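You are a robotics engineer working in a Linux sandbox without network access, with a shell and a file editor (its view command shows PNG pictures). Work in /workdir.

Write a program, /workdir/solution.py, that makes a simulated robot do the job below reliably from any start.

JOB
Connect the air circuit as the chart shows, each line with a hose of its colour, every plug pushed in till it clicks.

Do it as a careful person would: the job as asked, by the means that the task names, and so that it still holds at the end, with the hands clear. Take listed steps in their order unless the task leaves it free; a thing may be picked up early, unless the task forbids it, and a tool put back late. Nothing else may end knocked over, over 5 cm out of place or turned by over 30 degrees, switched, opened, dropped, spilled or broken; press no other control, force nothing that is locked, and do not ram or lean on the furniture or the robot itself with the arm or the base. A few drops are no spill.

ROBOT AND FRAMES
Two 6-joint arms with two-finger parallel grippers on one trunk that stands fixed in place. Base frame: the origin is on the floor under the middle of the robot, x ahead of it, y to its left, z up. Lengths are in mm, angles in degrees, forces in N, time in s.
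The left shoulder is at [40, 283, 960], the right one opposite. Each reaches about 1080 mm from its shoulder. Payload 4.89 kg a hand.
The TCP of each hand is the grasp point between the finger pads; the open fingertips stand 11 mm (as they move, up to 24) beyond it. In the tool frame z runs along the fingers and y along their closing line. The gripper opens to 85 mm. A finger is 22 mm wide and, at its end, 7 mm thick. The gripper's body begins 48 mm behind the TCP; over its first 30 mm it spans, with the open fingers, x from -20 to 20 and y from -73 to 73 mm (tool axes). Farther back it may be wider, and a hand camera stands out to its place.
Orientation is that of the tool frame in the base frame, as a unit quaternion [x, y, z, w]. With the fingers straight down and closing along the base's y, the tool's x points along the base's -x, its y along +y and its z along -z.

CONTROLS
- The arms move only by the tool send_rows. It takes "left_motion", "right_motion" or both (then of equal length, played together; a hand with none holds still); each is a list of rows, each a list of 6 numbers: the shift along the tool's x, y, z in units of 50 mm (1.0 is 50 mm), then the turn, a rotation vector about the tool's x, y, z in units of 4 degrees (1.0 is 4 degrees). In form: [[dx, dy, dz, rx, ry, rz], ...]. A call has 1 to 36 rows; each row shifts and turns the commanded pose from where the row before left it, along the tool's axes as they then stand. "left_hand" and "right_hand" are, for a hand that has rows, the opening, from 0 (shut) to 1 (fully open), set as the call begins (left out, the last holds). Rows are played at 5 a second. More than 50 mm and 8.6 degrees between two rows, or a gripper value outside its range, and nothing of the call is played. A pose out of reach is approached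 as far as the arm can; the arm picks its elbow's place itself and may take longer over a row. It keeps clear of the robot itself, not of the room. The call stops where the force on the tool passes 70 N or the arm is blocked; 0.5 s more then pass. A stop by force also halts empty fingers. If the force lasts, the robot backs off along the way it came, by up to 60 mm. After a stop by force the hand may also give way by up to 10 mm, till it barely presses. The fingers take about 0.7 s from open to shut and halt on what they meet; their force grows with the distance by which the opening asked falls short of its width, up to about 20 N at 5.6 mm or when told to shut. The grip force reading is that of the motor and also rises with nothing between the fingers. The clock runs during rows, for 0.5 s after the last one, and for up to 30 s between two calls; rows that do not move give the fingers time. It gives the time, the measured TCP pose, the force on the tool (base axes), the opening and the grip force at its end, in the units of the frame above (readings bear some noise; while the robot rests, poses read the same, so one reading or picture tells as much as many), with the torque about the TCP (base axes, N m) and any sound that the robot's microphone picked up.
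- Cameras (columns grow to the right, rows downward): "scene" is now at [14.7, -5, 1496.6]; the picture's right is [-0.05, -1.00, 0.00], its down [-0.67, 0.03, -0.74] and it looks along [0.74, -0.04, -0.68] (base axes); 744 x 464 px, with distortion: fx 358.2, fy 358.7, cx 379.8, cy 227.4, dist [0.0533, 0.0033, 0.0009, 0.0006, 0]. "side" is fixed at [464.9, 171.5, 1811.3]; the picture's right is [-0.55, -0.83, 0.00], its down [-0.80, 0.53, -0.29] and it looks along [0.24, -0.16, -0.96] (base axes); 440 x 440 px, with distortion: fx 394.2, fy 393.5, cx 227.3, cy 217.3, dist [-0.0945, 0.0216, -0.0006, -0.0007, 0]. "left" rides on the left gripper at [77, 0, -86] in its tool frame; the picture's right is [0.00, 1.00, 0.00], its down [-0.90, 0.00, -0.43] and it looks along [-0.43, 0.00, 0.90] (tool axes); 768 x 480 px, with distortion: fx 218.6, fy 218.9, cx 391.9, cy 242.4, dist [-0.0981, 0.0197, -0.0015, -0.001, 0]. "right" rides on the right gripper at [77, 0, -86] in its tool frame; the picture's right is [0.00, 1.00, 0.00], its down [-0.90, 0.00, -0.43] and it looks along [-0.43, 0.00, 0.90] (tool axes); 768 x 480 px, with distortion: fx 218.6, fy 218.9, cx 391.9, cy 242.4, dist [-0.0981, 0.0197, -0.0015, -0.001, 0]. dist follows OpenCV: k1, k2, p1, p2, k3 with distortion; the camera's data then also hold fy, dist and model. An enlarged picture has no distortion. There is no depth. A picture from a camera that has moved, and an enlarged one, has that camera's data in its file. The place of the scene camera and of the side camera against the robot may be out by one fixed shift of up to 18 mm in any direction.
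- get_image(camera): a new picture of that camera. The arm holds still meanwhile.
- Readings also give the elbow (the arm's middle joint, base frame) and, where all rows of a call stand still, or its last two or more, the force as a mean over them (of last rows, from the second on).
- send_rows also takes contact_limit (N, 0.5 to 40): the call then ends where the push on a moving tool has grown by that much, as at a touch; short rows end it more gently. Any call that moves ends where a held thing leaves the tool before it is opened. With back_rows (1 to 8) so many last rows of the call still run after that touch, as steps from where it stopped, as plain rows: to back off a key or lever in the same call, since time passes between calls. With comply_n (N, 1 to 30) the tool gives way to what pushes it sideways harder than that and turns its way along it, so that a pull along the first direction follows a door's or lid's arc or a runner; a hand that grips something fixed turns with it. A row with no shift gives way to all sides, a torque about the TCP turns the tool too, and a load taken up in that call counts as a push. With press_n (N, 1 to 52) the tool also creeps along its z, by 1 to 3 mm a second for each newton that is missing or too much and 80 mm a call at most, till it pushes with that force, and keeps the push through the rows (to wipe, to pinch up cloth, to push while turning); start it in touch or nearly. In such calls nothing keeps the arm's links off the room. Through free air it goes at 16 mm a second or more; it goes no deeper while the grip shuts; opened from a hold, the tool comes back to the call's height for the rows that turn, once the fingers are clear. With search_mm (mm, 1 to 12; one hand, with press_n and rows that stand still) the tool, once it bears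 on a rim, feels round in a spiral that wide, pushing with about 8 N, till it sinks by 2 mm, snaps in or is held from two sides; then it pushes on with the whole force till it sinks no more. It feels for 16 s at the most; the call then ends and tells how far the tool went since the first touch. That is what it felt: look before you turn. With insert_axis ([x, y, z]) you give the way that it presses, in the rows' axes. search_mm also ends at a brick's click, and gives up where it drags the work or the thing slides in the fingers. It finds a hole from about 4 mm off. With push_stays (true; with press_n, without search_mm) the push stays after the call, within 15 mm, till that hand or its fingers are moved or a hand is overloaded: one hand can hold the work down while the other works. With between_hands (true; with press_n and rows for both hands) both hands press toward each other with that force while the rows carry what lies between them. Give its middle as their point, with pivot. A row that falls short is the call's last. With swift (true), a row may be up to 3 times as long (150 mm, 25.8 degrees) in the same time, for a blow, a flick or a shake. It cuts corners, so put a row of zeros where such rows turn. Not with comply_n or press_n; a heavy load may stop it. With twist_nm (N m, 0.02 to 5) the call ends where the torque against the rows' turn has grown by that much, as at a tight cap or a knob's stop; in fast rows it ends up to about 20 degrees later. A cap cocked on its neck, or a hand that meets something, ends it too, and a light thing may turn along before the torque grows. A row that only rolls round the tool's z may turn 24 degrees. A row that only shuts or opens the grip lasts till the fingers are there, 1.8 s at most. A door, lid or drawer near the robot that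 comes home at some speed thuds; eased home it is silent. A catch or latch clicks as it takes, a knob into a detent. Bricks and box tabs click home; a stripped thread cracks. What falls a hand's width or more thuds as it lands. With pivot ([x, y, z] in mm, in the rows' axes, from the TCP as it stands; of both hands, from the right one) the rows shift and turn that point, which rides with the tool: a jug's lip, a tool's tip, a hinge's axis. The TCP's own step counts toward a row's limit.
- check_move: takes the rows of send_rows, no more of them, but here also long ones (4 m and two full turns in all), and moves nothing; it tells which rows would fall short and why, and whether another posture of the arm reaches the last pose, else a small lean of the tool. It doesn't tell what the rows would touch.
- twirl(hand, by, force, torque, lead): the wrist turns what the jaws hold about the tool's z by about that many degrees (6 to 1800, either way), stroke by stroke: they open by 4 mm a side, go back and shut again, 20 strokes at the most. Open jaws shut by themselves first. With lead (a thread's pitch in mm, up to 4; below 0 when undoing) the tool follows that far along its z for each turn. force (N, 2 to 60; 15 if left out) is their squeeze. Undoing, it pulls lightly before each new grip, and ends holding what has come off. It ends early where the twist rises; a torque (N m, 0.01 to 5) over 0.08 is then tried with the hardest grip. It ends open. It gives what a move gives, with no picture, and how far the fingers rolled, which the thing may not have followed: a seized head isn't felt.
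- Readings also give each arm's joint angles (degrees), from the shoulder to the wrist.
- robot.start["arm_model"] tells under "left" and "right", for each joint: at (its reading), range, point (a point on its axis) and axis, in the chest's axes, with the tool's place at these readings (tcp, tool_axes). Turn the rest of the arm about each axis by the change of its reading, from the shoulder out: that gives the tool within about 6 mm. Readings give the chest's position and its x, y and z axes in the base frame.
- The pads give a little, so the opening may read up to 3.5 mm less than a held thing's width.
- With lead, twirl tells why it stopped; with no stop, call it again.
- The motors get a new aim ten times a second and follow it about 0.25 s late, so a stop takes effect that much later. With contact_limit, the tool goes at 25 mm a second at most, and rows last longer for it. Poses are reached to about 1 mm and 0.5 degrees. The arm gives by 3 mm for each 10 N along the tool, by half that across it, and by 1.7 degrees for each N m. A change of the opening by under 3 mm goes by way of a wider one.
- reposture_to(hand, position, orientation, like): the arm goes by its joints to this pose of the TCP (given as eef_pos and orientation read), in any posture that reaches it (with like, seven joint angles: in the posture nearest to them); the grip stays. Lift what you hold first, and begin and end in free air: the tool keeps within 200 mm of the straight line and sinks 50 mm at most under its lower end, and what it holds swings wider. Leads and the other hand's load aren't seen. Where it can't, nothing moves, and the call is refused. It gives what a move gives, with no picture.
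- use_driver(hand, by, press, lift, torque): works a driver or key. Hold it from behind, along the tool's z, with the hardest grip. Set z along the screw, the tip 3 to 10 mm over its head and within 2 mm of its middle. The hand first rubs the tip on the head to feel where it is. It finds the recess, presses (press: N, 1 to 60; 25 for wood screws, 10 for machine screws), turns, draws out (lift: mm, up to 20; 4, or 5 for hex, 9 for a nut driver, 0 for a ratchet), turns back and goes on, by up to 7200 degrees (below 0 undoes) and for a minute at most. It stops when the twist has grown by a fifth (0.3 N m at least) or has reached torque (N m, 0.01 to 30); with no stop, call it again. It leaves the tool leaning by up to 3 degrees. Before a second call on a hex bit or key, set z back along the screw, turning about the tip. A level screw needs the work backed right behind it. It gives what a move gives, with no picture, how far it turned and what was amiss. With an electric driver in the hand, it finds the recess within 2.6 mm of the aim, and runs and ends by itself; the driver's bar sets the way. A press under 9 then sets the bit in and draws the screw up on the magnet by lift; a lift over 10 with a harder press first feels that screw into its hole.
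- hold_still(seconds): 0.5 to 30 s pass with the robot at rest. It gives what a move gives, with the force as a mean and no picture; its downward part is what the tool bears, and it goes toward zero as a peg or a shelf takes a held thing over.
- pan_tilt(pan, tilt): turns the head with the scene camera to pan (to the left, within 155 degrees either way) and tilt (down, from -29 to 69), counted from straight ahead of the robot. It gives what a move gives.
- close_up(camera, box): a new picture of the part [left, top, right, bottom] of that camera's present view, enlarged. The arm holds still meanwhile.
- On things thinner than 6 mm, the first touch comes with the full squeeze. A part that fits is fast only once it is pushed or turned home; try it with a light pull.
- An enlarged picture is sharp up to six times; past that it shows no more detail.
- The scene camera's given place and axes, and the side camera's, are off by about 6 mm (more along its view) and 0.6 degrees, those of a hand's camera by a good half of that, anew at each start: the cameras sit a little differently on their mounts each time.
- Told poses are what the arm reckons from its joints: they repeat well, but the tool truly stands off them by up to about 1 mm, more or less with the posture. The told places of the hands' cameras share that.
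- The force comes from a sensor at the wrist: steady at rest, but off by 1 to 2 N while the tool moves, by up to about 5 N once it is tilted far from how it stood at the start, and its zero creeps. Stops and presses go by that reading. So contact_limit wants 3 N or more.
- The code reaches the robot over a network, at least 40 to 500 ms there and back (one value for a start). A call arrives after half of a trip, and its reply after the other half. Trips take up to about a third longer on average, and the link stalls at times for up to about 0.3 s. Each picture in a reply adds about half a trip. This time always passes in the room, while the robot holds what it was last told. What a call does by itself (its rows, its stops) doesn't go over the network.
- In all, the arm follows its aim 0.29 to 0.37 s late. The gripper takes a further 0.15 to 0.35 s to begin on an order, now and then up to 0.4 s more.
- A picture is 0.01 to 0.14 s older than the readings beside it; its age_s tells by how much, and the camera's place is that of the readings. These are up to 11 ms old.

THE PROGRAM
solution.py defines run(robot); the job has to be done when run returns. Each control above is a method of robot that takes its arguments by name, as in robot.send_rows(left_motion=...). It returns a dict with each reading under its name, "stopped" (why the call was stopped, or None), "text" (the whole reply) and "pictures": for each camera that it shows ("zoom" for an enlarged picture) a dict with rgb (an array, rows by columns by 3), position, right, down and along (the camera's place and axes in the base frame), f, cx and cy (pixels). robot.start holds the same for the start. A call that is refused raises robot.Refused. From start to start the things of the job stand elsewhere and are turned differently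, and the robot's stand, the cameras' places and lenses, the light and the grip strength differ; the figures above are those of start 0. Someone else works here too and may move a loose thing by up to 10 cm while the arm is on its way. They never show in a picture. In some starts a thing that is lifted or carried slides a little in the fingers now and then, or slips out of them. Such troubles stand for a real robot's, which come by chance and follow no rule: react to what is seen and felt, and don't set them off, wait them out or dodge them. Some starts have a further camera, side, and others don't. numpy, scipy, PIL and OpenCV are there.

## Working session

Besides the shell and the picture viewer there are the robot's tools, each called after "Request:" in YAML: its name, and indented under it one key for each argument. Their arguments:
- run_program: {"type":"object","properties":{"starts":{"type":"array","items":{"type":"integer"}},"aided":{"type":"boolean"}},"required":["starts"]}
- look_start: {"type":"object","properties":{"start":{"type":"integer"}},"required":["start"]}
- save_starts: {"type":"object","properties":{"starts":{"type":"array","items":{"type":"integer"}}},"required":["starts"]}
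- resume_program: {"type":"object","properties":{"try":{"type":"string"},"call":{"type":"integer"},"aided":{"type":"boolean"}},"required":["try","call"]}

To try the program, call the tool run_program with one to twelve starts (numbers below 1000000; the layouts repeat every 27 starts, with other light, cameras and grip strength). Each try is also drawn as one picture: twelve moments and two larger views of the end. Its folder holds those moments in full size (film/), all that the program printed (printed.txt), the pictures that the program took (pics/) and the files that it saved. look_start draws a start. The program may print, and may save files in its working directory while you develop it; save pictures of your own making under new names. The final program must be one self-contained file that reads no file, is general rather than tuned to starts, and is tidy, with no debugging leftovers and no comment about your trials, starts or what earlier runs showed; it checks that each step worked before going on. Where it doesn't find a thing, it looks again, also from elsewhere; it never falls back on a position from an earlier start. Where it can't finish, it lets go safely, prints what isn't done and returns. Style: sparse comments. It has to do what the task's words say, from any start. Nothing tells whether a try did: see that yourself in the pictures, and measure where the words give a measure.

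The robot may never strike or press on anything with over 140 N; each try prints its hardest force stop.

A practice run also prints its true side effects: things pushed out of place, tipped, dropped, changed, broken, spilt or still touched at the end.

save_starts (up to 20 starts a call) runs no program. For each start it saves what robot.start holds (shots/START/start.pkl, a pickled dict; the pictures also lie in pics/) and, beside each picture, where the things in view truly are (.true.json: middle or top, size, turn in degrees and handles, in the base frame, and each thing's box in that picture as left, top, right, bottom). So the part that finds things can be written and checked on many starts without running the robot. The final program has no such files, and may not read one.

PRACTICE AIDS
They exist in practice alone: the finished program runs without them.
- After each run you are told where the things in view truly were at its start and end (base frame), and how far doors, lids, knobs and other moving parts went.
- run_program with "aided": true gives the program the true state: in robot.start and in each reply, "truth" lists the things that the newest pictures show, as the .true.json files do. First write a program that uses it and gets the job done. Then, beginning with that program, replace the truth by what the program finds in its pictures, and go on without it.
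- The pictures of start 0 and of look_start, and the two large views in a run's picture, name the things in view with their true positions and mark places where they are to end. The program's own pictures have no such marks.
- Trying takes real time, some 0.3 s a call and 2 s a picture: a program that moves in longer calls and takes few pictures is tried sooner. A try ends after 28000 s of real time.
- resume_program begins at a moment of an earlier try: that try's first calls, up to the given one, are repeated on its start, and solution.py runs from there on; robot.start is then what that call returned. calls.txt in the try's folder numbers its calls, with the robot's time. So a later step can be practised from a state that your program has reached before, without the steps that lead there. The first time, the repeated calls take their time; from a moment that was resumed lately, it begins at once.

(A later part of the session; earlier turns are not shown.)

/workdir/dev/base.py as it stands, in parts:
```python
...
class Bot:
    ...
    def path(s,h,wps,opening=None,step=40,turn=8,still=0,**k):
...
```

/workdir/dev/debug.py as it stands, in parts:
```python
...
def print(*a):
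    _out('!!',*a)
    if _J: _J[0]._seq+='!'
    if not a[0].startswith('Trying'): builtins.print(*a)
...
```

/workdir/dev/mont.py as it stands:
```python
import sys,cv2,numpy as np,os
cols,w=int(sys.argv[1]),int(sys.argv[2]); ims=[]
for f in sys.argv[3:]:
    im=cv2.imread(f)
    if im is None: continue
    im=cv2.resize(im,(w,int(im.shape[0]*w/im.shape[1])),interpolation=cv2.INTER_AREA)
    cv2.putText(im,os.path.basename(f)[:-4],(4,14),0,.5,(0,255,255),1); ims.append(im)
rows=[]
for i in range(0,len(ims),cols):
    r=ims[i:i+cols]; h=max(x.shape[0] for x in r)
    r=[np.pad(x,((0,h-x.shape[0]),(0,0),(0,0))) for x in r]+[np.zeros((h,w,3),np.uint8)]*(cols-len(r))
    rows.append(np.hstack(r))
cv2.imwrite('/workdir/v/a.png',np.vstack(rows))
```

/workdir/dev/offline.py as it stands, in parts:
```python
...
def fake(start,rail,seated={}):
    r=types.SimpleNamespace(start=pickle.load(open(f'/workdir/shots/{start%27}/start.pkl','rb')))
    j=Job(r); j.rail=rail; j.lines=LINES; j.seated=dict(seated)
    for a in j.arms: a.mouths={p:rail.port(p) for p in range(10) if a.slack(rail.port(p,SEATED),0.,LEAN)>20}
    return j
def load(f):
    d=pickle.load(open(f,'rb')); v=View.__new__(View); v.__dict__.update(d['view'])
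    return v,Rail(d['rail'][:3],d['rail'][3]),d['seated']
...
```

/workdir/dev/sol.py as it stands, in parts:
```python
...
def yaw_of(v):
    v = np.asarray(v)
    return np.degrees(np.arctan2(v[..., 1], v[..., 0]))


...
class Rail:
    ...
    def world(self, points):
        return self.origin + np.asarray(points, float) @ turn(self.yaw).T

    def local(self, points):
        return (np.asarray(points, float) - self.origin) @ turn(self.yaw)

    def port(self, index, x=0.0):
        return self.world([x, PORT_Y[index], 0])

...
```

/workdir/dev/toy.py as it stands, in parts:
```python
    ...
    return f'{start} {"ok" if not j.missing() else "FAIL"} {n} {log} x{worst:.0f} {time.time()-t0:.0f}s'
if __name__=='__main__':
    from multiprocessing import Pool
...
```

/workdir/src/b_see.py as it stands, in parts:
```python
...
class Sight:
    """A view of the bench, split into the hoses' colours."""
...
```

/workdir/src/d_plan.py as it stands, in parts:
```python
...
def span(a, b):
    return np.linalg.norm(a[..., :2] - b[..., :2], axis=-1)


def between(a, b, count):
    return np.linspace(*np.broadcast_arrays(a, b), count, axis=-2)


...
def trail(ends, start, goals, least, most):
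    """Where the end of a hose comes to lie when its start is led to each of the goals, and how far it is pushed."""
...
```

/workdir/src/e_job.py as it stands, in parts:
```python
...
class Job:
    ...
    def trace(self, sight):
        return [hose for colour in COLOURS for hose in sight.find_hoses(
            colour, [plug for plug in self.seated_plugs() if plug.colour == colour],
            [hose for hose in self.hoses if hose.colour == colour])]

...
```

View /workdir/v/a.png

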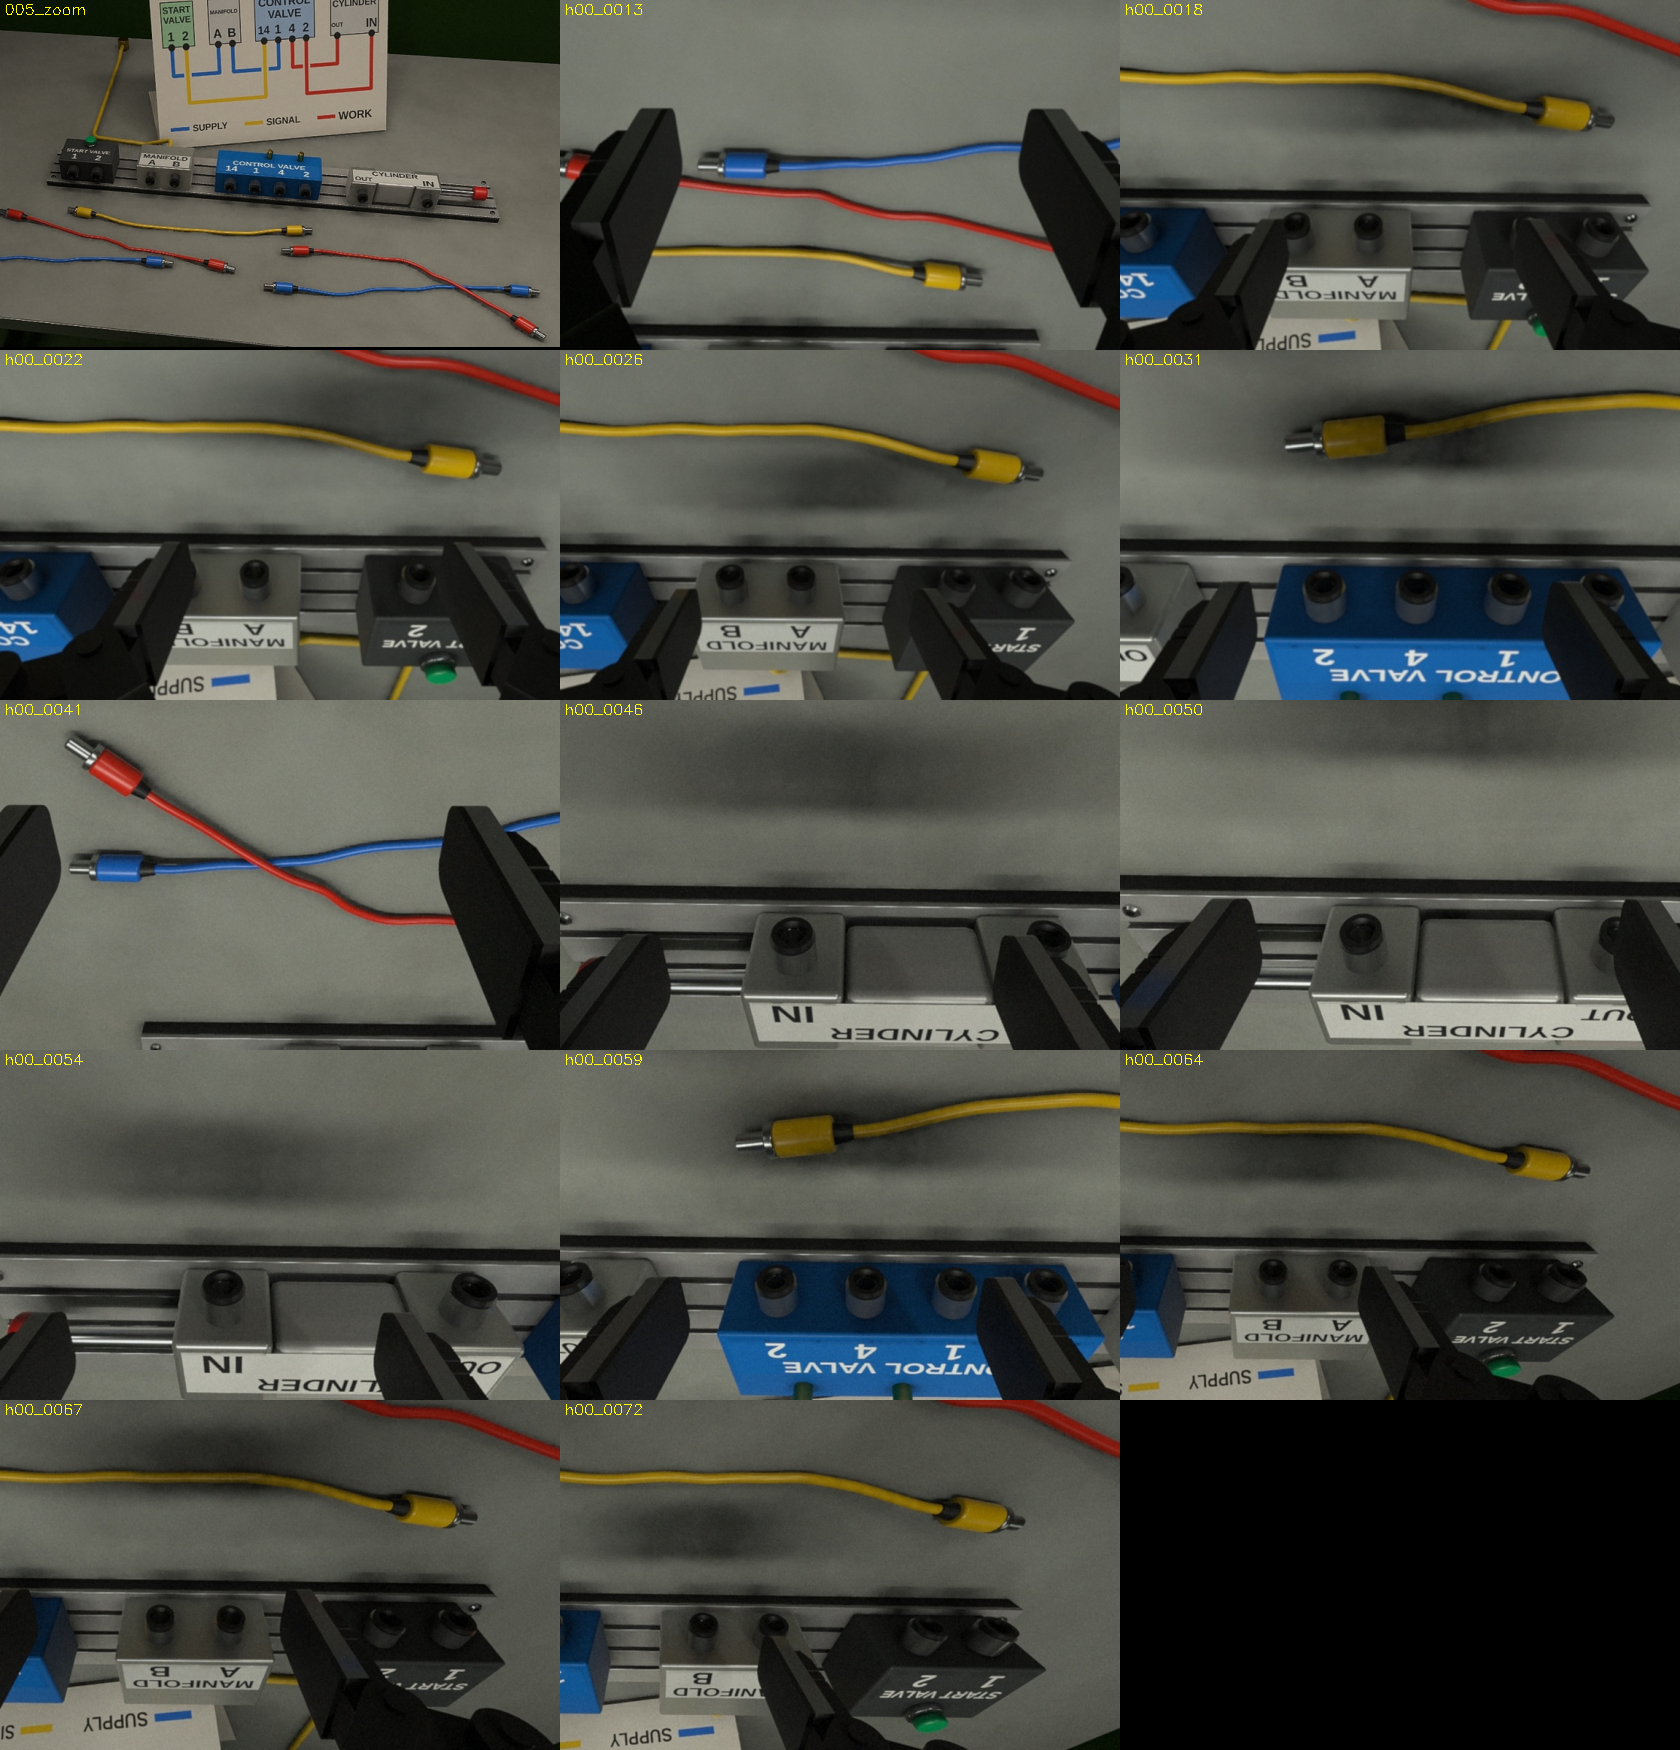

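```bash
cd /workdir; grep -vE "seat|entered|push True|rail" runs/015_start8110/log.txt | sed -n '18,200p' | cut -c1-190
```

```text
[195]   in hand [ 0.3  0.2  0.  -0.   1.5] w 14.8 F [-0.7 -0.2 -0.7]
[212] survey 5  [('b', [2, 1.24], 305, 0), ('b', [1.21, 1.22], 305, 2), ('y', [4, 1], 330, 1), ('r', [1.25, 1.24], 305, 0), ('r', [1.11, 1.23], 305, 0)]
[212] MOVE connect left blue plug [2] [-146.  444.] 84.0 -> 0 cost 18
[222]   aim [-0.   1.5  0.3  0.1  0. ] z 7.3 pitch -0.0
[228]   in hand [0.4 0.3 0.  1.4 0.8] w 14.4 F [ 0.1 -0.2 -0.6]
[239]   in hand [0.6 0.2 0.  1.4 1.4] w 14.4 F [-1.1  0.1 -0.2]
[256] survey 6  [('b', [0, 2], 330, 0), ('b', [1.21, 1.22], 305, 2), ('y', [1, 4], 330, 1), ('r', [1.25, 1.24], 305, 0), ('r', [1.11, 1.25], 305, 0)]
[256] MOVE shift right blue hose [] [ -41. -194.] -107.0 -> (array([-175., -150.]), -71.0) cost -860
[268]   aim hose [-1.   0.3  0.   0.   0. ]
[271]   aim hose [ 0.5 -0.1  0.  -3.   0. ]
[300] survey 7  [('b', [0, 2], 335, 0), ('b', [1.22, 1.23], 305, 2), ('y', [4, 1], 330, 1), ('r', [1.22, 1.22], 305, 0), ('r', [1.21, 1.21], 310, 1)]
[300] MOVE shift right red plug [] [-99. -13.] -110.0 -> (array([-175., -240.]), -67.0) cost -511
[311]   aim [ 0.8  1.   1.8 -0.   0. ] z 8.8 pitch 6.4
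[341] survey 8 FLAWS [('b', [0, 2], 335, 0), ('b', [1.2, 1.25], 305, 3), ('y', [4, 1], 330, 1), ('r', [1.25, 1.24], 305, 0), ('r', [1.22], 300, 4)]
[352] survey 9 FLAWS [('b', [0, 2], 330, 0), ('b', [1.22, 1.08], 305, 3), ('y', [4, 1], 330, 1), ('r', [1.25, 1.25], 305, 0), ('r', [1.23], 305, 3)]
[357] survey 10 FLAWS [('b', [0, 2], 355, 0), ('b', [1.23, 1.17], 305, 2), ('y', [1, 4], 340, 1), ('r', [1.25, 1.25], 305, 0), ('r', [1.21], 305, 3)]
[357] MOVE connect right red plug [] [-175.   32.] -81.0 -> 8 cost 28
[368]   aim [ 1.3  0.4  0.5 -0.6  0. ] z 7.5 pitch 1.2
[374]   in hand [ 0.2 -0.1  0.  -0.   1.2] w 14.8 F [ 0.8 -0.4  1.6]
[388]   in hand [ 0.2  0.1  0.  -0.2  1.4] w 14.8 F [ 0.6 -0.3  1.3]
[408] survey 11 FLAWS [('b', [2, 0], 330, 0), ('b', [1.2, 1.23], 305, 3), ('y', [4, 1], 330, 1), ('r', [8, 1.24], 320, 0), ('r', [1.21], 300, 3)]
[418] survey 12 FLAWS [('b', [0, 2], 330, 0), ('b', [1.23, 1.24], 305, 3), ('y', [4, 1], 330, 1), ('r', [8, 1.25], 320, 0), ('r', [1.22], 305, 3)]
[424] survey 13 FLAWS [('b', [0, 2], 355, 0), ('b', [1.23, 1.17], 305, 2), ('y', [1, 4], 340, 1), ('r', [8, 1.25], 335, 0), ('r', [1.2], 305, 4)]
[424] MOVE connect left red plug [8] [-223.   80.] 113.0 -> 6 cost 23
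[437]   aim [ 0.1  0.7  0.1 -0.6  0. ] z 7.1 pitch 0.8
[443]   in hand [-0.8  0.1  0.  -0.2  1.9] w 14.8 F [-0.8  0.  -0.5]
[455]   in hand [-0.9  0.1 -0.   0.1  1.6] w 14.8 F [-0.4  0.1 -0.7]
[472] survey 14 FLAWS [('b', [0, 2], 330, 0), ('b', [1.22, 1.12], 305, 3), ('y', [4, 1], 330, 1), ('r', [8, 6], 330, 0), ('r', [1.22], 305, 3)]
[482] survey 15 FLAWS [('b', [0, 2], 335, 0), ('b', [1.19, 1.21], 305, 3), ('y', [4, 1], 330, 1), ('r', [8, 6], 330, 0), ('r', [1.22], 295, 3)]
[488] survey 16 FLAWS [('b', [0, 2], 355, 0), ('b', [1.22, 1.25], 305, 2), ('y', [1, 4], 340, 1), ('r', [8, 6], 350, 0), ('r', [1.2], 305, 4)]
[488] MOVE shift right red hose [] [-230. -252.] -90.0 -> (array([-155., -480.]), -137.0) cost -757
[495]   aim hose [ 2. -0.  0.  3.  0.]
[500]   aim hose [0. 0. 0. 0. 0.]
[534] survey 17  [('b', [0, 2], 335, 0), ('b', [1.25, 1.11], 310, 2), ('y', [1, 4], 330, 2), ('r', [8, 6], 330, 0), ('r', [0.7, 1.15], 320, 0)]
[534] MOVE shift right red hose [] [-150. -322.] -146.0 -> (array([-195., -360.]), -90.0) cost -584
[542]   aim hose [-6.8  9.9  0.  12.   0. ]
[544]   aim hose [  2.2  -2.1   0.  -21.    0. ]
      send_rows  ['heard: thud'] [[0.7, 0.0, 1.1]]
[575] survey 18 FLAWS [('b', [0, 2], 335, 0), ('b', [1.18, 1.25], 305, 1), ('y', [4, 1], 330, 1), ('r', [6, 8], 330, 0), ('r', [1.06], 165, 0)]
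[586] survey 19 FLAWS [('b', [2, 0], 330, 0), ('b', [1.2, 1.18], 305, 1), ('y', [1, 4], 330, 1), ('r', [8, 6], 330, 0), ('r', [1.01], 155, 0)]
[592] survey 20  [('b', [0, 2], 355, 0), ('b', [1.24, 1.2], 305, 1), ('y', [1, 4], 340, 1), ('r', [8, 6], 350, 0), ('r', [1.16, 0.75], 275, 0)]
[592] MOVE shift left red plug [] [-271. -141.] 71.0 -> (array([-235.,  270.]), 99.0) cost -619
!! Trying anew, since the plug is not where it was seen.
[603] survey 21 FLAWS [('b', [0, 2], 330, 0), ('b', [1.21, 1.24], 305, 1), ('y', [1, 4], 330, 1), ('r', [8, 6], 330, 0), ('r', [1.0], 160, 0)]
[614] survey 22 FLAWS [('b', [0, 2], 335, 0), ('b', [1.19, 1.23], 305, 1), ('y', [4, 1], 330, 1), ('r', [8, 6], 330, 0), ('r', [1.09], 160, 0)]
[620] survey 23  [('b', [0, 2], 355, 0), ('b', [1.23, 1.2], 305, 1), ('y', [1, 4], 340, 1), ('r', [8, 6], 350, 0), ('r', [1.16, 0.75], 275, 0)]
[620] MOVE shift right red plug [] [-131. -256.] 89.0 -> (array([-195., -570.]), 99.0) cost -843
[631]   aim [-6.   2.9  6.2 14.7  0. ] z 13.2 pitch 12.7
      send_rows stopped in row 12 (right hand): the force on the tool changed by as much as was asked; the [] [[0.6, -0.3, 1.0]]
[666] survey 24 FLAWS [('b', [0, 2], 335, 0), ('b', [1.19, 1.25], 305, 0), ('y', [4, 1], 330, 1), ('r', [8, 6], 330, 0), ('r', [1.11, 1.25], 230, 0)]
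[677] survey 25 FLAWS [('b', [0, 2], 330, 0), ('b', [1.21, 1.22], 305, 0), ('y', [4, 1], 330, 1), ('r', [8, 6], 330, 0), ('r', [0.91, 1.24], 220, 0)]
[683] survey 26 FLAWS [('b', [0, 2], 355, 0), ('b', [1.23, 1.24], 305, 0), ('y', [1, 4], 340, 1), ('r', [8, 6], 350, 0), ('r', [1.23, 1.25], 230, 0)]
[683] MOVE connect right red plug [] [-256. -376.] 73.0 -> 7 cost 135
[693]   aim [ 1.7  8.7 11.4 -1.7  0. ] z 18.4 pitch -17.5
[698]   in hand [ -2.3  -0.1   0.   -0.2 -24.5] w 14.8 F [-0.5  0.   1.5]
[718]   in hand [ -2.2  -0.    0.   -0.2 -24.5] w 14.8 F [ 2.6 -0.9  0.5]
!! Trying anew, since the plug sits badly in the fingers.
      send_rows stopped in row 12 (right hand): the force on the tool changed by as much as was asked; the [] [[1.8, 0.4, 1.6]]
[733] survey 27  [('b', [0, 2], 335, 0), ('b', [1.2, 1.17], 305, 3), ('y', [4, 1], 330, 1), ('r', [6, 8], 330, 0), ('r', [1.15, 1.2], 290, 0)]
[733] MOVE shift left red plug [] [-51. -88.] -4.0 -> (array([-235.,  270.]), 94.0) cost -861
[749]   aim [-3.   0.8  6.9 -2.6  0. ] z 13.9 pitch -16.9
      send_rows stopped in row 12 (left hand): the force on the tool changed by as much as was asked; the  [] [[0.1, 0.1, -0.2]]
[787] survey 28  [('b', [0, 2], 330, 0), ('b', [1.22, 1.13], 305, 0), ('y', [1, 4], 330, 1), ('r', [8, 6], 330, 0), ('r', [1.16, 1.19], 285, 0)]
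[787] MOVE shift left red plug [] [-197.   33.] 39.0 -> (array([-195.,  -30.]), 95.0) cost -566
[797]   aim [0.9 0.8 0.6 1.  0. ] z 7.6 pitch 7.0
[822] survey 29 FLAWS [('b', [0, 2], 330, 0), ('b', [1.16, 1.25], 305, 0), ('y', [1, 4], 330, 1), ('r', [8, 6], 330, 0), ('r', [1.23, 1.25], 255, 0)]
[833] survey 30  [('b', [0, 2], 335, 0), ('b', [1.14, 1.22], 305, 0), ('y', [4, 1], 330, 1), ('r', [8, 6], 330, 0), ('r', [1.05, 1.25], 260, 0)]
[833] MOVE connect right red plug [] [-203.  -31.] -98.0 -> 9 cost 42
[845]   aim [ 0.5  0.9  0.3 -0.5  0. ] z 7.3 pitch 1.3
[851]   in hand [ 1.6 -0.2  0.  -0.5  1. ] w 14.8 F [ 1.5 -0.7  2.3]
[866]   in hand [ 1.8  0.1 -0.  -0.1  1.7] w 14.8 F [0.8 0.2 1.5]
[886] survey 31  [('b', [0, 2], 335, 0), ('b', [1.15, 1.23], 305, 9), ('y', [4, 1], 330, 1), ('r', [8, 6], 330, 0), ('r', [9, 1.11], 285, 0)]
[886] MOVE shift right red hose [9] [-205. -236.] 109.0 -> (array([-115., -210.]), 138.0) cost -583
[894]   aim hose [ 7.1  2.4  0.  15.   0. ]
!! Trying anew, since another hose is in the fingers' way.
[898] survey 32  [('b', [0, 2], 335, 0), ('b', [1.21, 1.08], 305, 9), ('y', [4, 1], 330, 1), ('r', [8, 6], 330, 0), ('r', [9, 1.21], 285, 0)]
[898] MOVE shift right red hose [9] [-119. -305.] 35.0 -> (array([-115., -270.]), 23.0) cost -523
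[904]   aim hose [  5.7  -8.2   0.  -21.    0. ]
[907]   aim hose [-0.1  0.5  0.   0.   0. ]
[936] survey 33  [('b', [0, 2], 335, 0), ('b', [1.17, 1.25], 305, 2), ('y', [4, 1], 330, 1), ('r', [6, 8], 330, 0), ('r', [9, 1.16], 285, 0)]
[936] MOVE shift right red hose [9] [-204. -261.] 105.0 -> (array([-115., -210.]), 138.0) cost -854
[943]   aim hose [ 4.3  1.2  0.  18.   0. ]
[947]   aim hose [0.4 0.3 0.  9.  0. ]
[976] survey 34  [('b', [0, 2], 335, 0), ('b', [1.17, 1.22], 305, 0), ('y', [4, 1], 330, 1), ('r', [6, 8], 330, 0), ('r', [9, 1.25], 275, 0)]
[976] MOVE connect right red plug [9] [-142. -192.] 63.0 -> 7 cost 18
[986]   aim [1.1 2.1 0.7 1.1 0. ] z 7.7 pitch 1.0
[992]   in hand [ 0.5 -0.2  0.  -0.1  1.5] w 14.8 F [0.2 0.1 1.3]
[1003]   in hand [ 0.5 -0.1  0.   0.3  1.7] w 14.8 F [ 1.2 -0.8  0.4]
[1023] survey 35  [('b', [2, 0], 330, 0), ('b', [1.2, 1.21], 305, 0), ('y', [4, 1], 330, 1), ('r', [8, 6], 330, 0), ('r', [9, 7], 310, 0)]
[1023] MOVE shift right blue plug [] [ -69. -413.] 136.0 -> (array([-215., -420.]), 87.0) cost -343
[1035]   aim [0.7 1.9 1.5 0.2 0. ] z 8.5 pitch 6.1
      send_rows stopped in row 12 (right hand): the force on the tool changed by as much as was asked; the [] [[0.5, 0.1, 1.5]]
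[1063] survey 36  [('b', [0, 2], 330, 0), ('b', [1.24, 1.11], 305, 0), ('y', [4, 1], 330, 1), ('r', [6, 8], 330, 0), ('r', [7, 9], 305, 0)]
[1063] MOVE connect left blue plug [] [-197.  -85.] 83.0 -> 3 cost 33
[1078]   aim [-0.2  1.7  0.2  0.6  0. ] z 7.2 pitch 0.5
[1084]   in hand [0.2 0.1 0.  0.4 1.1] w 14.8 F [-0.2 -0.1 -1. ]
[1100]   in hand [ 0.4 -0.   0.   0.1  1.7] w 14.8 F [-1.1 -0.2 -0.8]
[1119] survey 37  [('b', [0, 2], 330, 0), ('b', [3, 1.23], 320, 0), ('y', [1, 4], 330, 2), ('r', [8, 6], 325, 0), ('r', [9, 7], 310, 0)]
[1119] MOVE connect left blue plug [3] [-207.  -91.] -107.0 -> 5 cost 26
[1130]   aim [ 0.5  0.4  0.1 -0.1  0. ] z 7.1 pitch 0.7
[1136]   in hand [-0.3 -0.2  0.  -0.5  0.3] w 14.8 F [-1.2 -0.1  1. ]
[1148]   in hand [-0.   0.1  0.  -0.1  1.1] w 14.8 F [-0.8 -0.7 -1.2]
[1187] SEQ sCCCChsCChhs!sC!ssCg!ggCsCC
```

```bash
cd /workdir; python3 - <<'E'
import cv2,numpy as np
ims=[]
for n in (6,7,8,14,17,18,21,24,27,28,29,31):
    im=cv2.imread(f'runs/015_start8110/s{n:02d}.png')[:,500:1320]
    cv2.putText(im,str(n),(4,44),0,.8,(0,255,255),2); ims.append(im)
cv2.imwrite('v/a.png',np.vstack([np.hstack(ims[i:i+2]) for i in range(0,12,2)]))
E
```

```text
(no output)
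```

View /workdir/v/a.png

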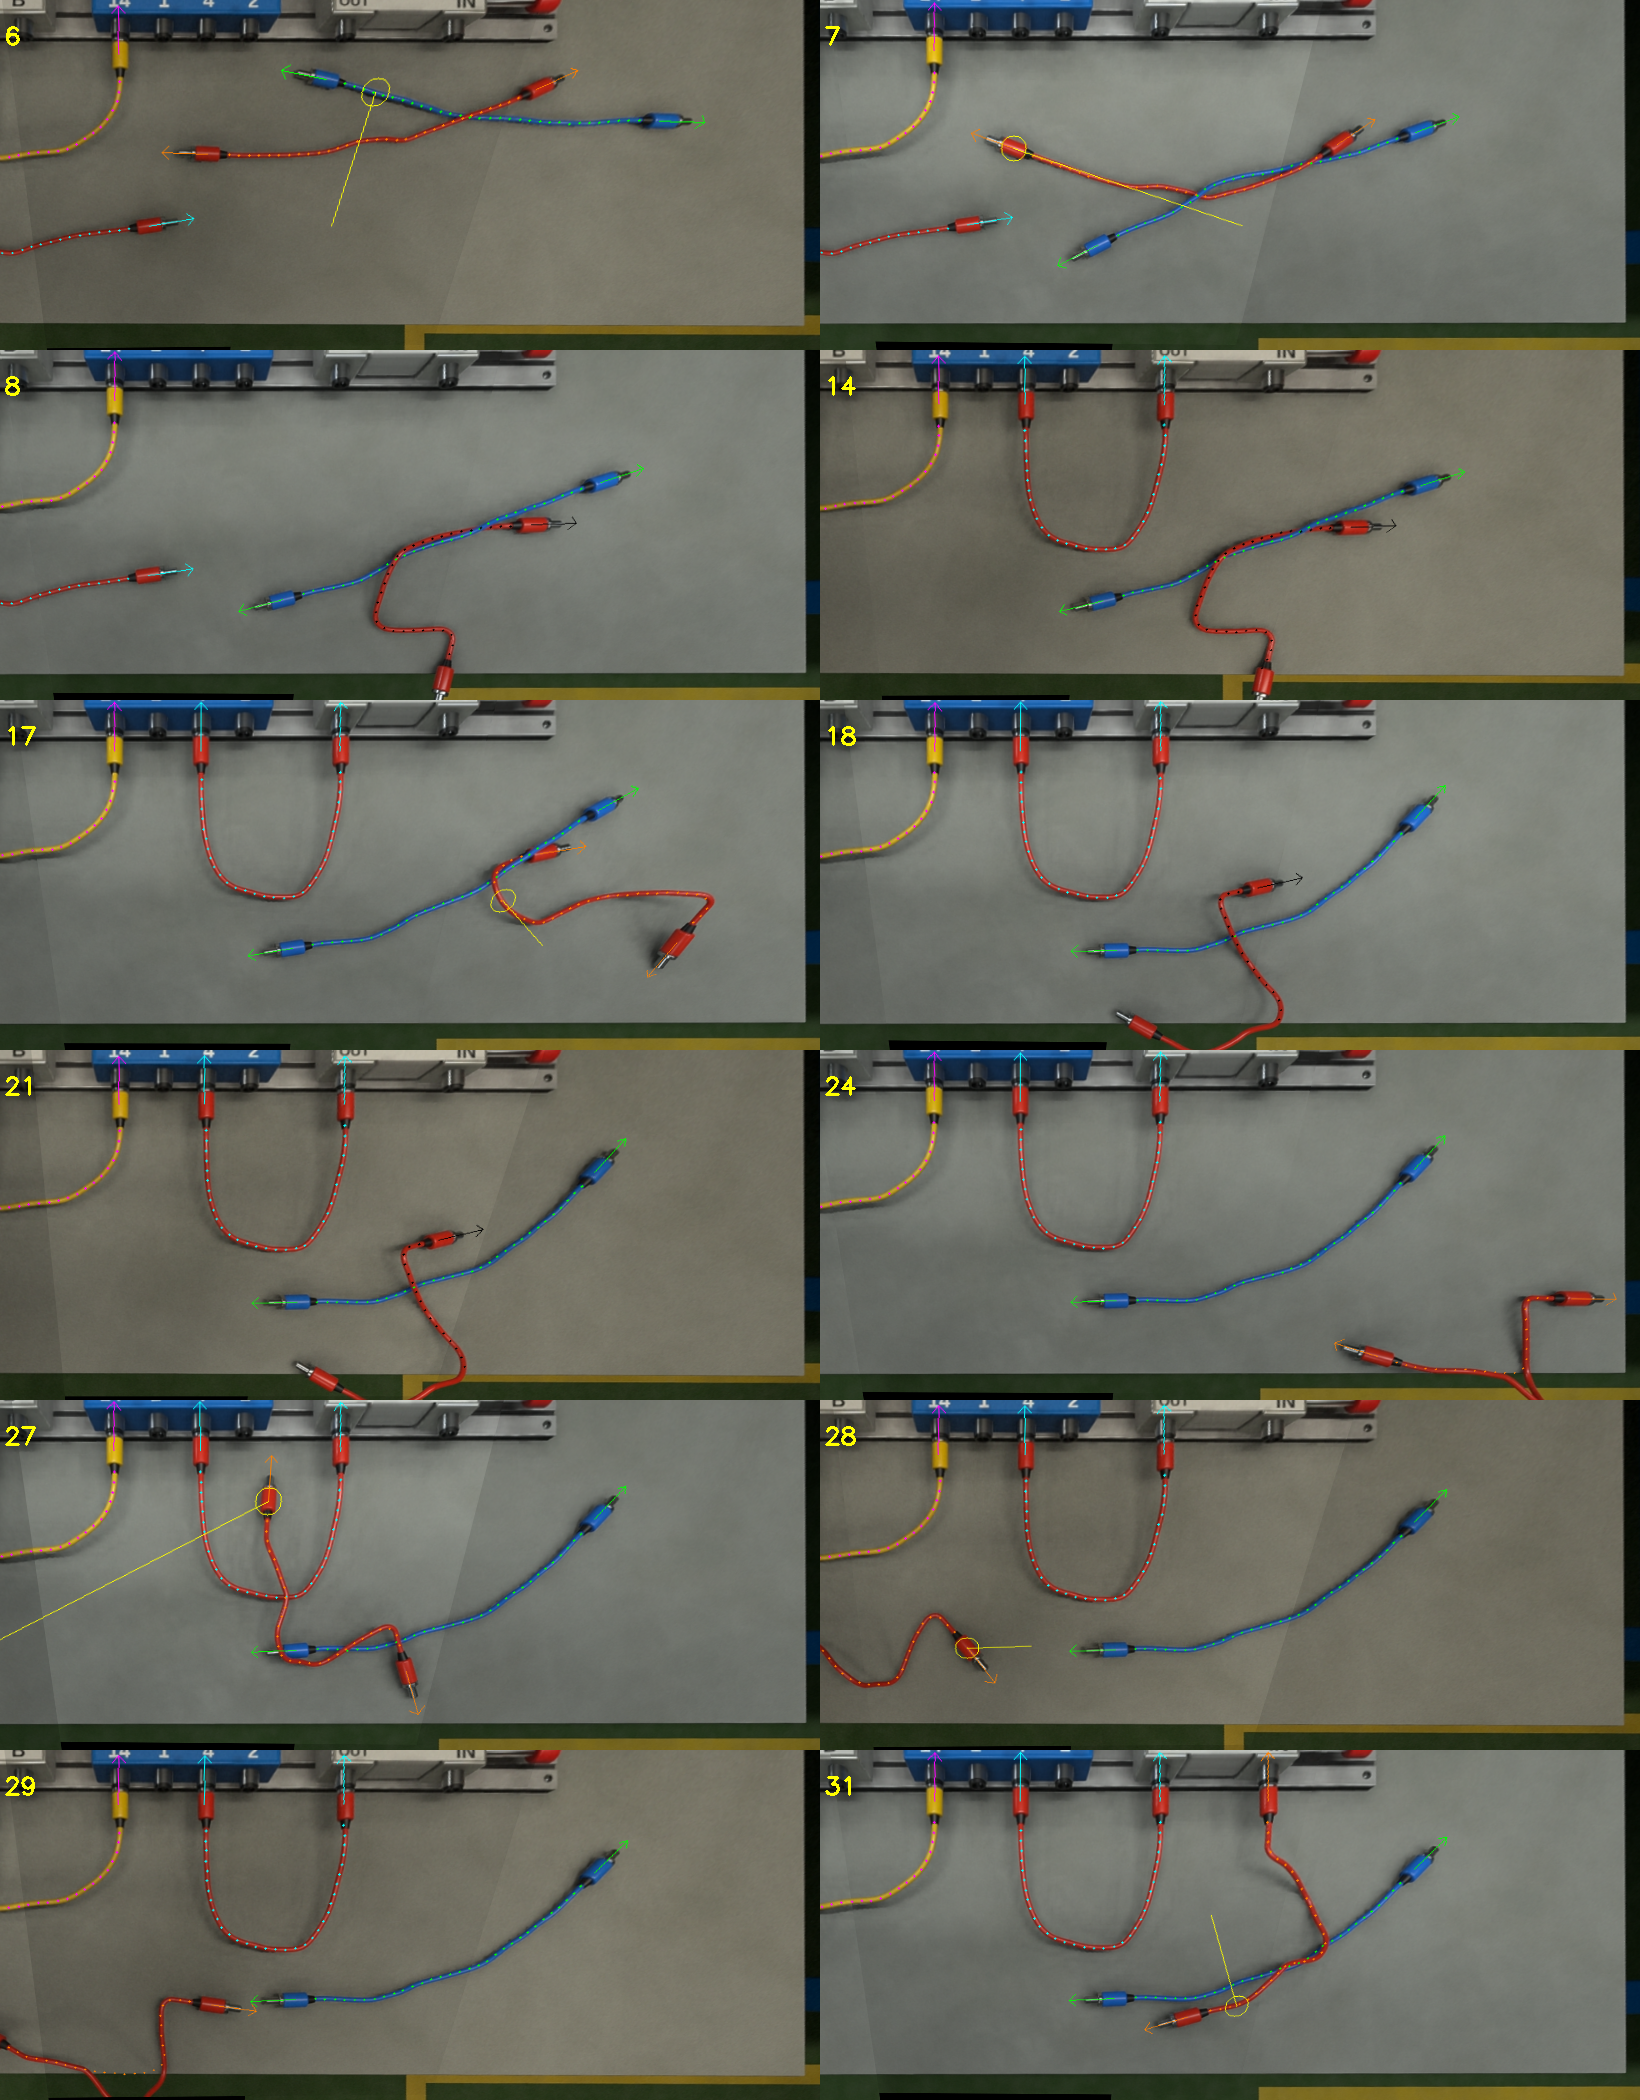

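```bash
cd /workdir; cat > dev/cache.py <<'E'
"""trace all saved surveys once -> dev/traces.pkl"""
import os; os.environ['OMP_NUM_THREADS']='1'; os.environ['OPENBLAS_NUM_THREADS']='1'
import sys,glob,re; sys.path.insert(0,'/workdir')
from dev.offline import *
cv2.setNumThreads(1)
def one(f):
    st=int(f.split('start')[1].split('/')[0])
    v,rail,seated=load(f); j=fake(st,rail,seated)
    return f,(rail,seated,j.trace(Sight(v,rail)))
if __name__=='__main__':
    from multiprocessing import Pool
    T=pickle.load(open('dev/traces.pkl','rb')) if os.path.exists('dev/traces.pkl') else {}
    fs=[]
    for d in [d for r in sys.argv[1:] for d in sorted(glob.glob(f'runs/{r}_*'))]:
        prev=False
        for l in open(d+'/log.txt'):
            m=re.search(r'survey (\d+)',l)
            if m and not prev: fs.append(f'{d}/s{int(m[1]):02d}.pkl')
            prev=bool(m)
    T.update(Pool(2).map(one,[f for f in fs if f not in T])); pickle.dump(T,open('dev/traces.pkl','wb')); print(len(T))
E
time python3 dev/cache.py 014 015
cat > dev/kinks.py <<'E'
import sys,glob,re; sys.path.insert(0,'/workdir')
from dev.offline import *
T=pickle.load(open('dev/traces.pkl','rb'))
def kink(h):
    y=np.unwrap(yaw_of(h.line[3:]-h.line[:-3]),period=360); return np.abs(y[6:]-y[:-6]).max() if len(y)>7 else 0
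def moves(runs):
  for d in [d for r in runs for d in sorted(glob.glob(f'runs/{r}_*'))]:
    cur=None; pend=None; prev=False
    for l in open(d+'/log.txt'):
        m=re.search(r'survey (\d+)',l)
        if m and not prev:
            f=f'{d}/s{int(m[1]):02d}.pkl'
            if pend: yield cur,f,pend
            cur=f; pend=None
        prev=bool(m)
        if 'MOVE' in l: pend=l
        if 'Trying' in l: pend=None
if __name__=='__main__':
  rows=[]
  for a,b,l in moves(sys.argv[1:]):
    m=re.search(r'MOVE (\w+) (\w+) (\w+) (\w+) \[(.*?)\] \[(.*?)\] (\S+) -> (.*) cost',l)
    kind,hand,col,what,ports,g,yaw,goal=m.groups()
    rail,seated,H=T[a]; g=rail.world([*map(float,g.split()),-31])
    h=min((h for h in H if h.colour==col),key=lambda h:min(span(h.line,g).min(),min(span(e.pos,g) for e in h.ends)))
    if kind=='shift':
        x=[float(v) for v in re.findall(r'-?\d+\.',goal)]; goal=rail.world([x[0],x[1],-31]); turnd=x[2]-float(yaw)
    elif kind=='connect': goal=rail.port(int(goal),-15); turnd=-float(yaw)
    else: continue
    h2=min((h for h in T[b][2] if h.colour==col),key=lambda h:min(span(h.line,goal).min(),min(span(e.pos,goal) for e in h.ends)))
    if len(h.ends)<2: continue
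    if kind=='connect' and ports: continue
    tail=max(h.ends,key=lambda e:span(e.pos,g)+1000*(e.port is not None)); ch=span(tail.pos,g)
    _,pushed=trail(tail.pos[None],g,goal[None],.95*ch,max(ch,330*(what=='plug')))
    mind=span(between(g,goal,20),tail.pos).min()
    rows.append((kink(h2)-kink(h),a[5:],kind,what,ports,round(kink(h)),round(kink(h2)),'pushed',round(float(pushed[0])),'chord',round(ch),round(mind),'dist',round(span(g,goal)),'turn',round(turnd),'minX',round(min(rail.local(h2.line)[:,0].min(),min(rail.local(e.pos)[0] for e in h2.ends))),len(h2.ends)))
  for r in sorted(rows,reverse=True):
    if r[2]=='shift' and (r[0]>14 or r[8]>12 or r[-2]<-250) or r[6]>55 or r[-2]<-250: print(*r[1:])
  print(len(rows))
E
python3 dev/kinks.py 014 015
```

```text
290
015_start8110/s07.pkl shift plug  30 102 pushed 192 chord 322 125 dist 239 turn 43 minX -259 1
014_start25/s09.pkl shift hose  22 93 pushed 0 chord 209 204 dist 137 turn -47 minX -79 2
014_start12/s06.pkl shift plug  16 80 pushed 85 chord 336 236 dist 173 turn -23 minX -179 2
014_start15/s14.pkl shift hose  20 42 pushed 0 chord 205 205 dist 71 turn -16 minX -247 2
015_start8110/s32.pkl shift hose 9 90 109 pushed 10 chord 118 102 dist 35 turn -12 minX -207 2
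014_start0/s07.pkl shift hose  45 62 pushed 0 chord 258 258 dist 121 turn -22 minX -230 2
015_start8110/s06.pkl shift hose  10 26 pushed 0 chord 285 285 dist 141 turn 36 minX -195 2
014_start12/s22.pkl shift hose 6 25 38 pushed 36 chord 173 128 dist 61 turn 13 minX -199 2
014_start12/s07.pkl shift plug  80 92 pushed 0 chord 253 253 dist 109 turn -20 minX -200 2
014_start25/s13.pkl connect plug  80 92 pushed 0 chord 320 320 dist 324 turn -52 minX -153 2
014_start12/s26.pkl connect plug  66 77 pushed 32 chord 315 269 dist 236 turn 50 minX -238 2
014_start0/s22.pkl shift plug  18 26 pushed 19 chord 335 299 dist 273 turn -58 minX -239 2
014_start12/s15.pkl shift plug  78 84 pushed 12 chord 300 273 dist 27 turn -4 minX -222 2
014_start15/s13.pkl shift plug  14 20 pushed 21 chord 334 297 dist 256 turn 45 minX -232 2
015_start5002/s13.pkl shift plug  22 28 pushed 74 chord 339 255 dist 237 turn 32 minX -242 2
014_start12/s11.pkl shift plug  76 82 pushed 10 chord 302 277 dist 38 turn -4 minX -214 2
014_start12/s09.pkl shift plug  78 82 pushed 7 chord 302 280 dist 29 turn -5 minX -193 2
015_start2027/s03.pkl shift plug  18 22 pushed 19 chord 335 300 dist 118 turn 21 minX -177 2
014_start0/s09.pkl shift hose  16 20 pushed 69 chord 216 139 dist 121 turn -39 minX -180 2
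014_start6/s14.pkl shift plug  18 22 pushed 21 chord 336 299 dist 173 turn -27 minX -222 2
015_start8110/s27.pkl shift plug  96 100 pushed 0 chord 218 218 dist 403 turn 98 minX -235 2
014_start15/s02.pkl shift plug  26 28 pushed 16 chord 336 303 dist 207 turn -36 minX -234 2
015_start5002/s17.pkl shift plug  26 28 pushed 40 chord 299 246 dist 371 turn 31 minX -239 2
015_start7029/s11.pkl shift hose  16 18 pushed 87 chord 208 111 dist 100 turn 13 minX -236 2
014_start0/s02.pkl shift plug  12 12 pushed 27 chord 338 296 dist 179 turn 32 minX -233 2
014_start12/s13.pkl shift plug  80 80 pushed 0 chord 299 299 dist 28 turn -10 minX -230 2
015_start8110/s01.pkl shift plug  18 18 pushed 14 chord 336 305 dist 107 turn -18 minX -176 2
014_start12/s14.pkl shift plug  80 78 pushed 0 chord 304 304 dist 30 turn -16 minX -221 2
014_start12/s12.pkl shift plug  82 80 pushed 0 chord 291 291 dist 28 turn -3 minX -208 2
015_start5002/s15.pkl shift hose 3 30 27 pushed 16 chord 187 162 dist 39 turn 17 minX -119 2
014_start12/s16.pkl shift plug  84 80 pushed 0 chord 282 282 dist 35 turn -1 minX -221 2
015_start9002/s10.pkl shift hose  22 18 pushed 25 chord 178 145 dist 75 turn -30 minX -212 2
014_start12/s17.pkl shift plug  80 76 pushed 0 chord 295 295 dist 35 turn -3 minX -203 2
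015_start8110/s29.pkl connect plug  94 90 pushed 0 chord 222 222 dist 289 turn 98 minX -217 2
014_start12/s25.pkl shift plug  72 66 pushed 0 chord 301 301 dist 379 turn -12 minX -235 2
015_start8110/s28.pkl shift plug  100 94 pushed 0 chord 243 243 dist 63 turn 56 minX -274 2
014_start12/s10.pkl shift plug  82 76 pushed 0 chord 293 293 dist 26 turn -10 minX -191 2
015_start3000/s02.pkl shift hose  24 18 pushed 0 chord 220 212 dist 37 turn 8 minX -253 2
014_start25/s12.pkl shift hose  88 80 pushed 0 chord 240 240 dist 339 turn 9 minX -224 2
015_start7029/s03.pkl shift hose  28 14 pushed 151 chord 215 90 dist 232 turn -56 minX -188 2
014_start25/s14.pkl shift hose 3 92 75 pushed 0 chord 144 143 dist 58 turn -10 minX -189 2
015_start8110/s17.pkl shift hose  124 100 pushed 34 chord 178 135 dist 59 turn 56 minX -270 1
015_start8110/s33.pkl shift hose 9 109 83 pushed 74 chord 189 108 dist 103 turn 33 minX -164 2
189
real	3m23.059s
user	6m33.781s
sys	0m2.072s
```

```bash
cd /workdir; python3 dev/mont.py 2 840 runs/014_start25/s{09,10}.png runs/014_start15/s{14,15}.png runs/015_start5002/s{13,14}.png runs/015_start7029/s{03,04}.png  runs/015_start7029/s{11,12}.png runs/014_start0/s{07,08}.png; grep -A4 "survey 9 " runs/014_start25/log.txt | cut -c1-200
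```

```text
[431] survey 9  [('b', [2, 0], 330, 0), ('b', [1.25, 1.22], 310, 0), ('y', [4, 1], 330, 1), ('r', [6, 8], 330, 0), ('r', [1.21, 1.23], 310, 0)]
[431] MOVE shift right blue hose [] [ -92. -378.] -98.0 -> (array([  25., -450.]), -145.0) cost -178
[439]   aim hose [ 0.  0.  0. -6.  0.]
[442]   aim hose [ 0.  0.  0. -3.  0.]
[473] survey 10  [('b', [2, 0], 325, 0), ('b', [1.25, 0.8], 340, 0), ('y', [4, 1], 330, 1), ('r', [6, 8], 330, 0), ('r', [1.22, 1.23], 310, 0)]
```

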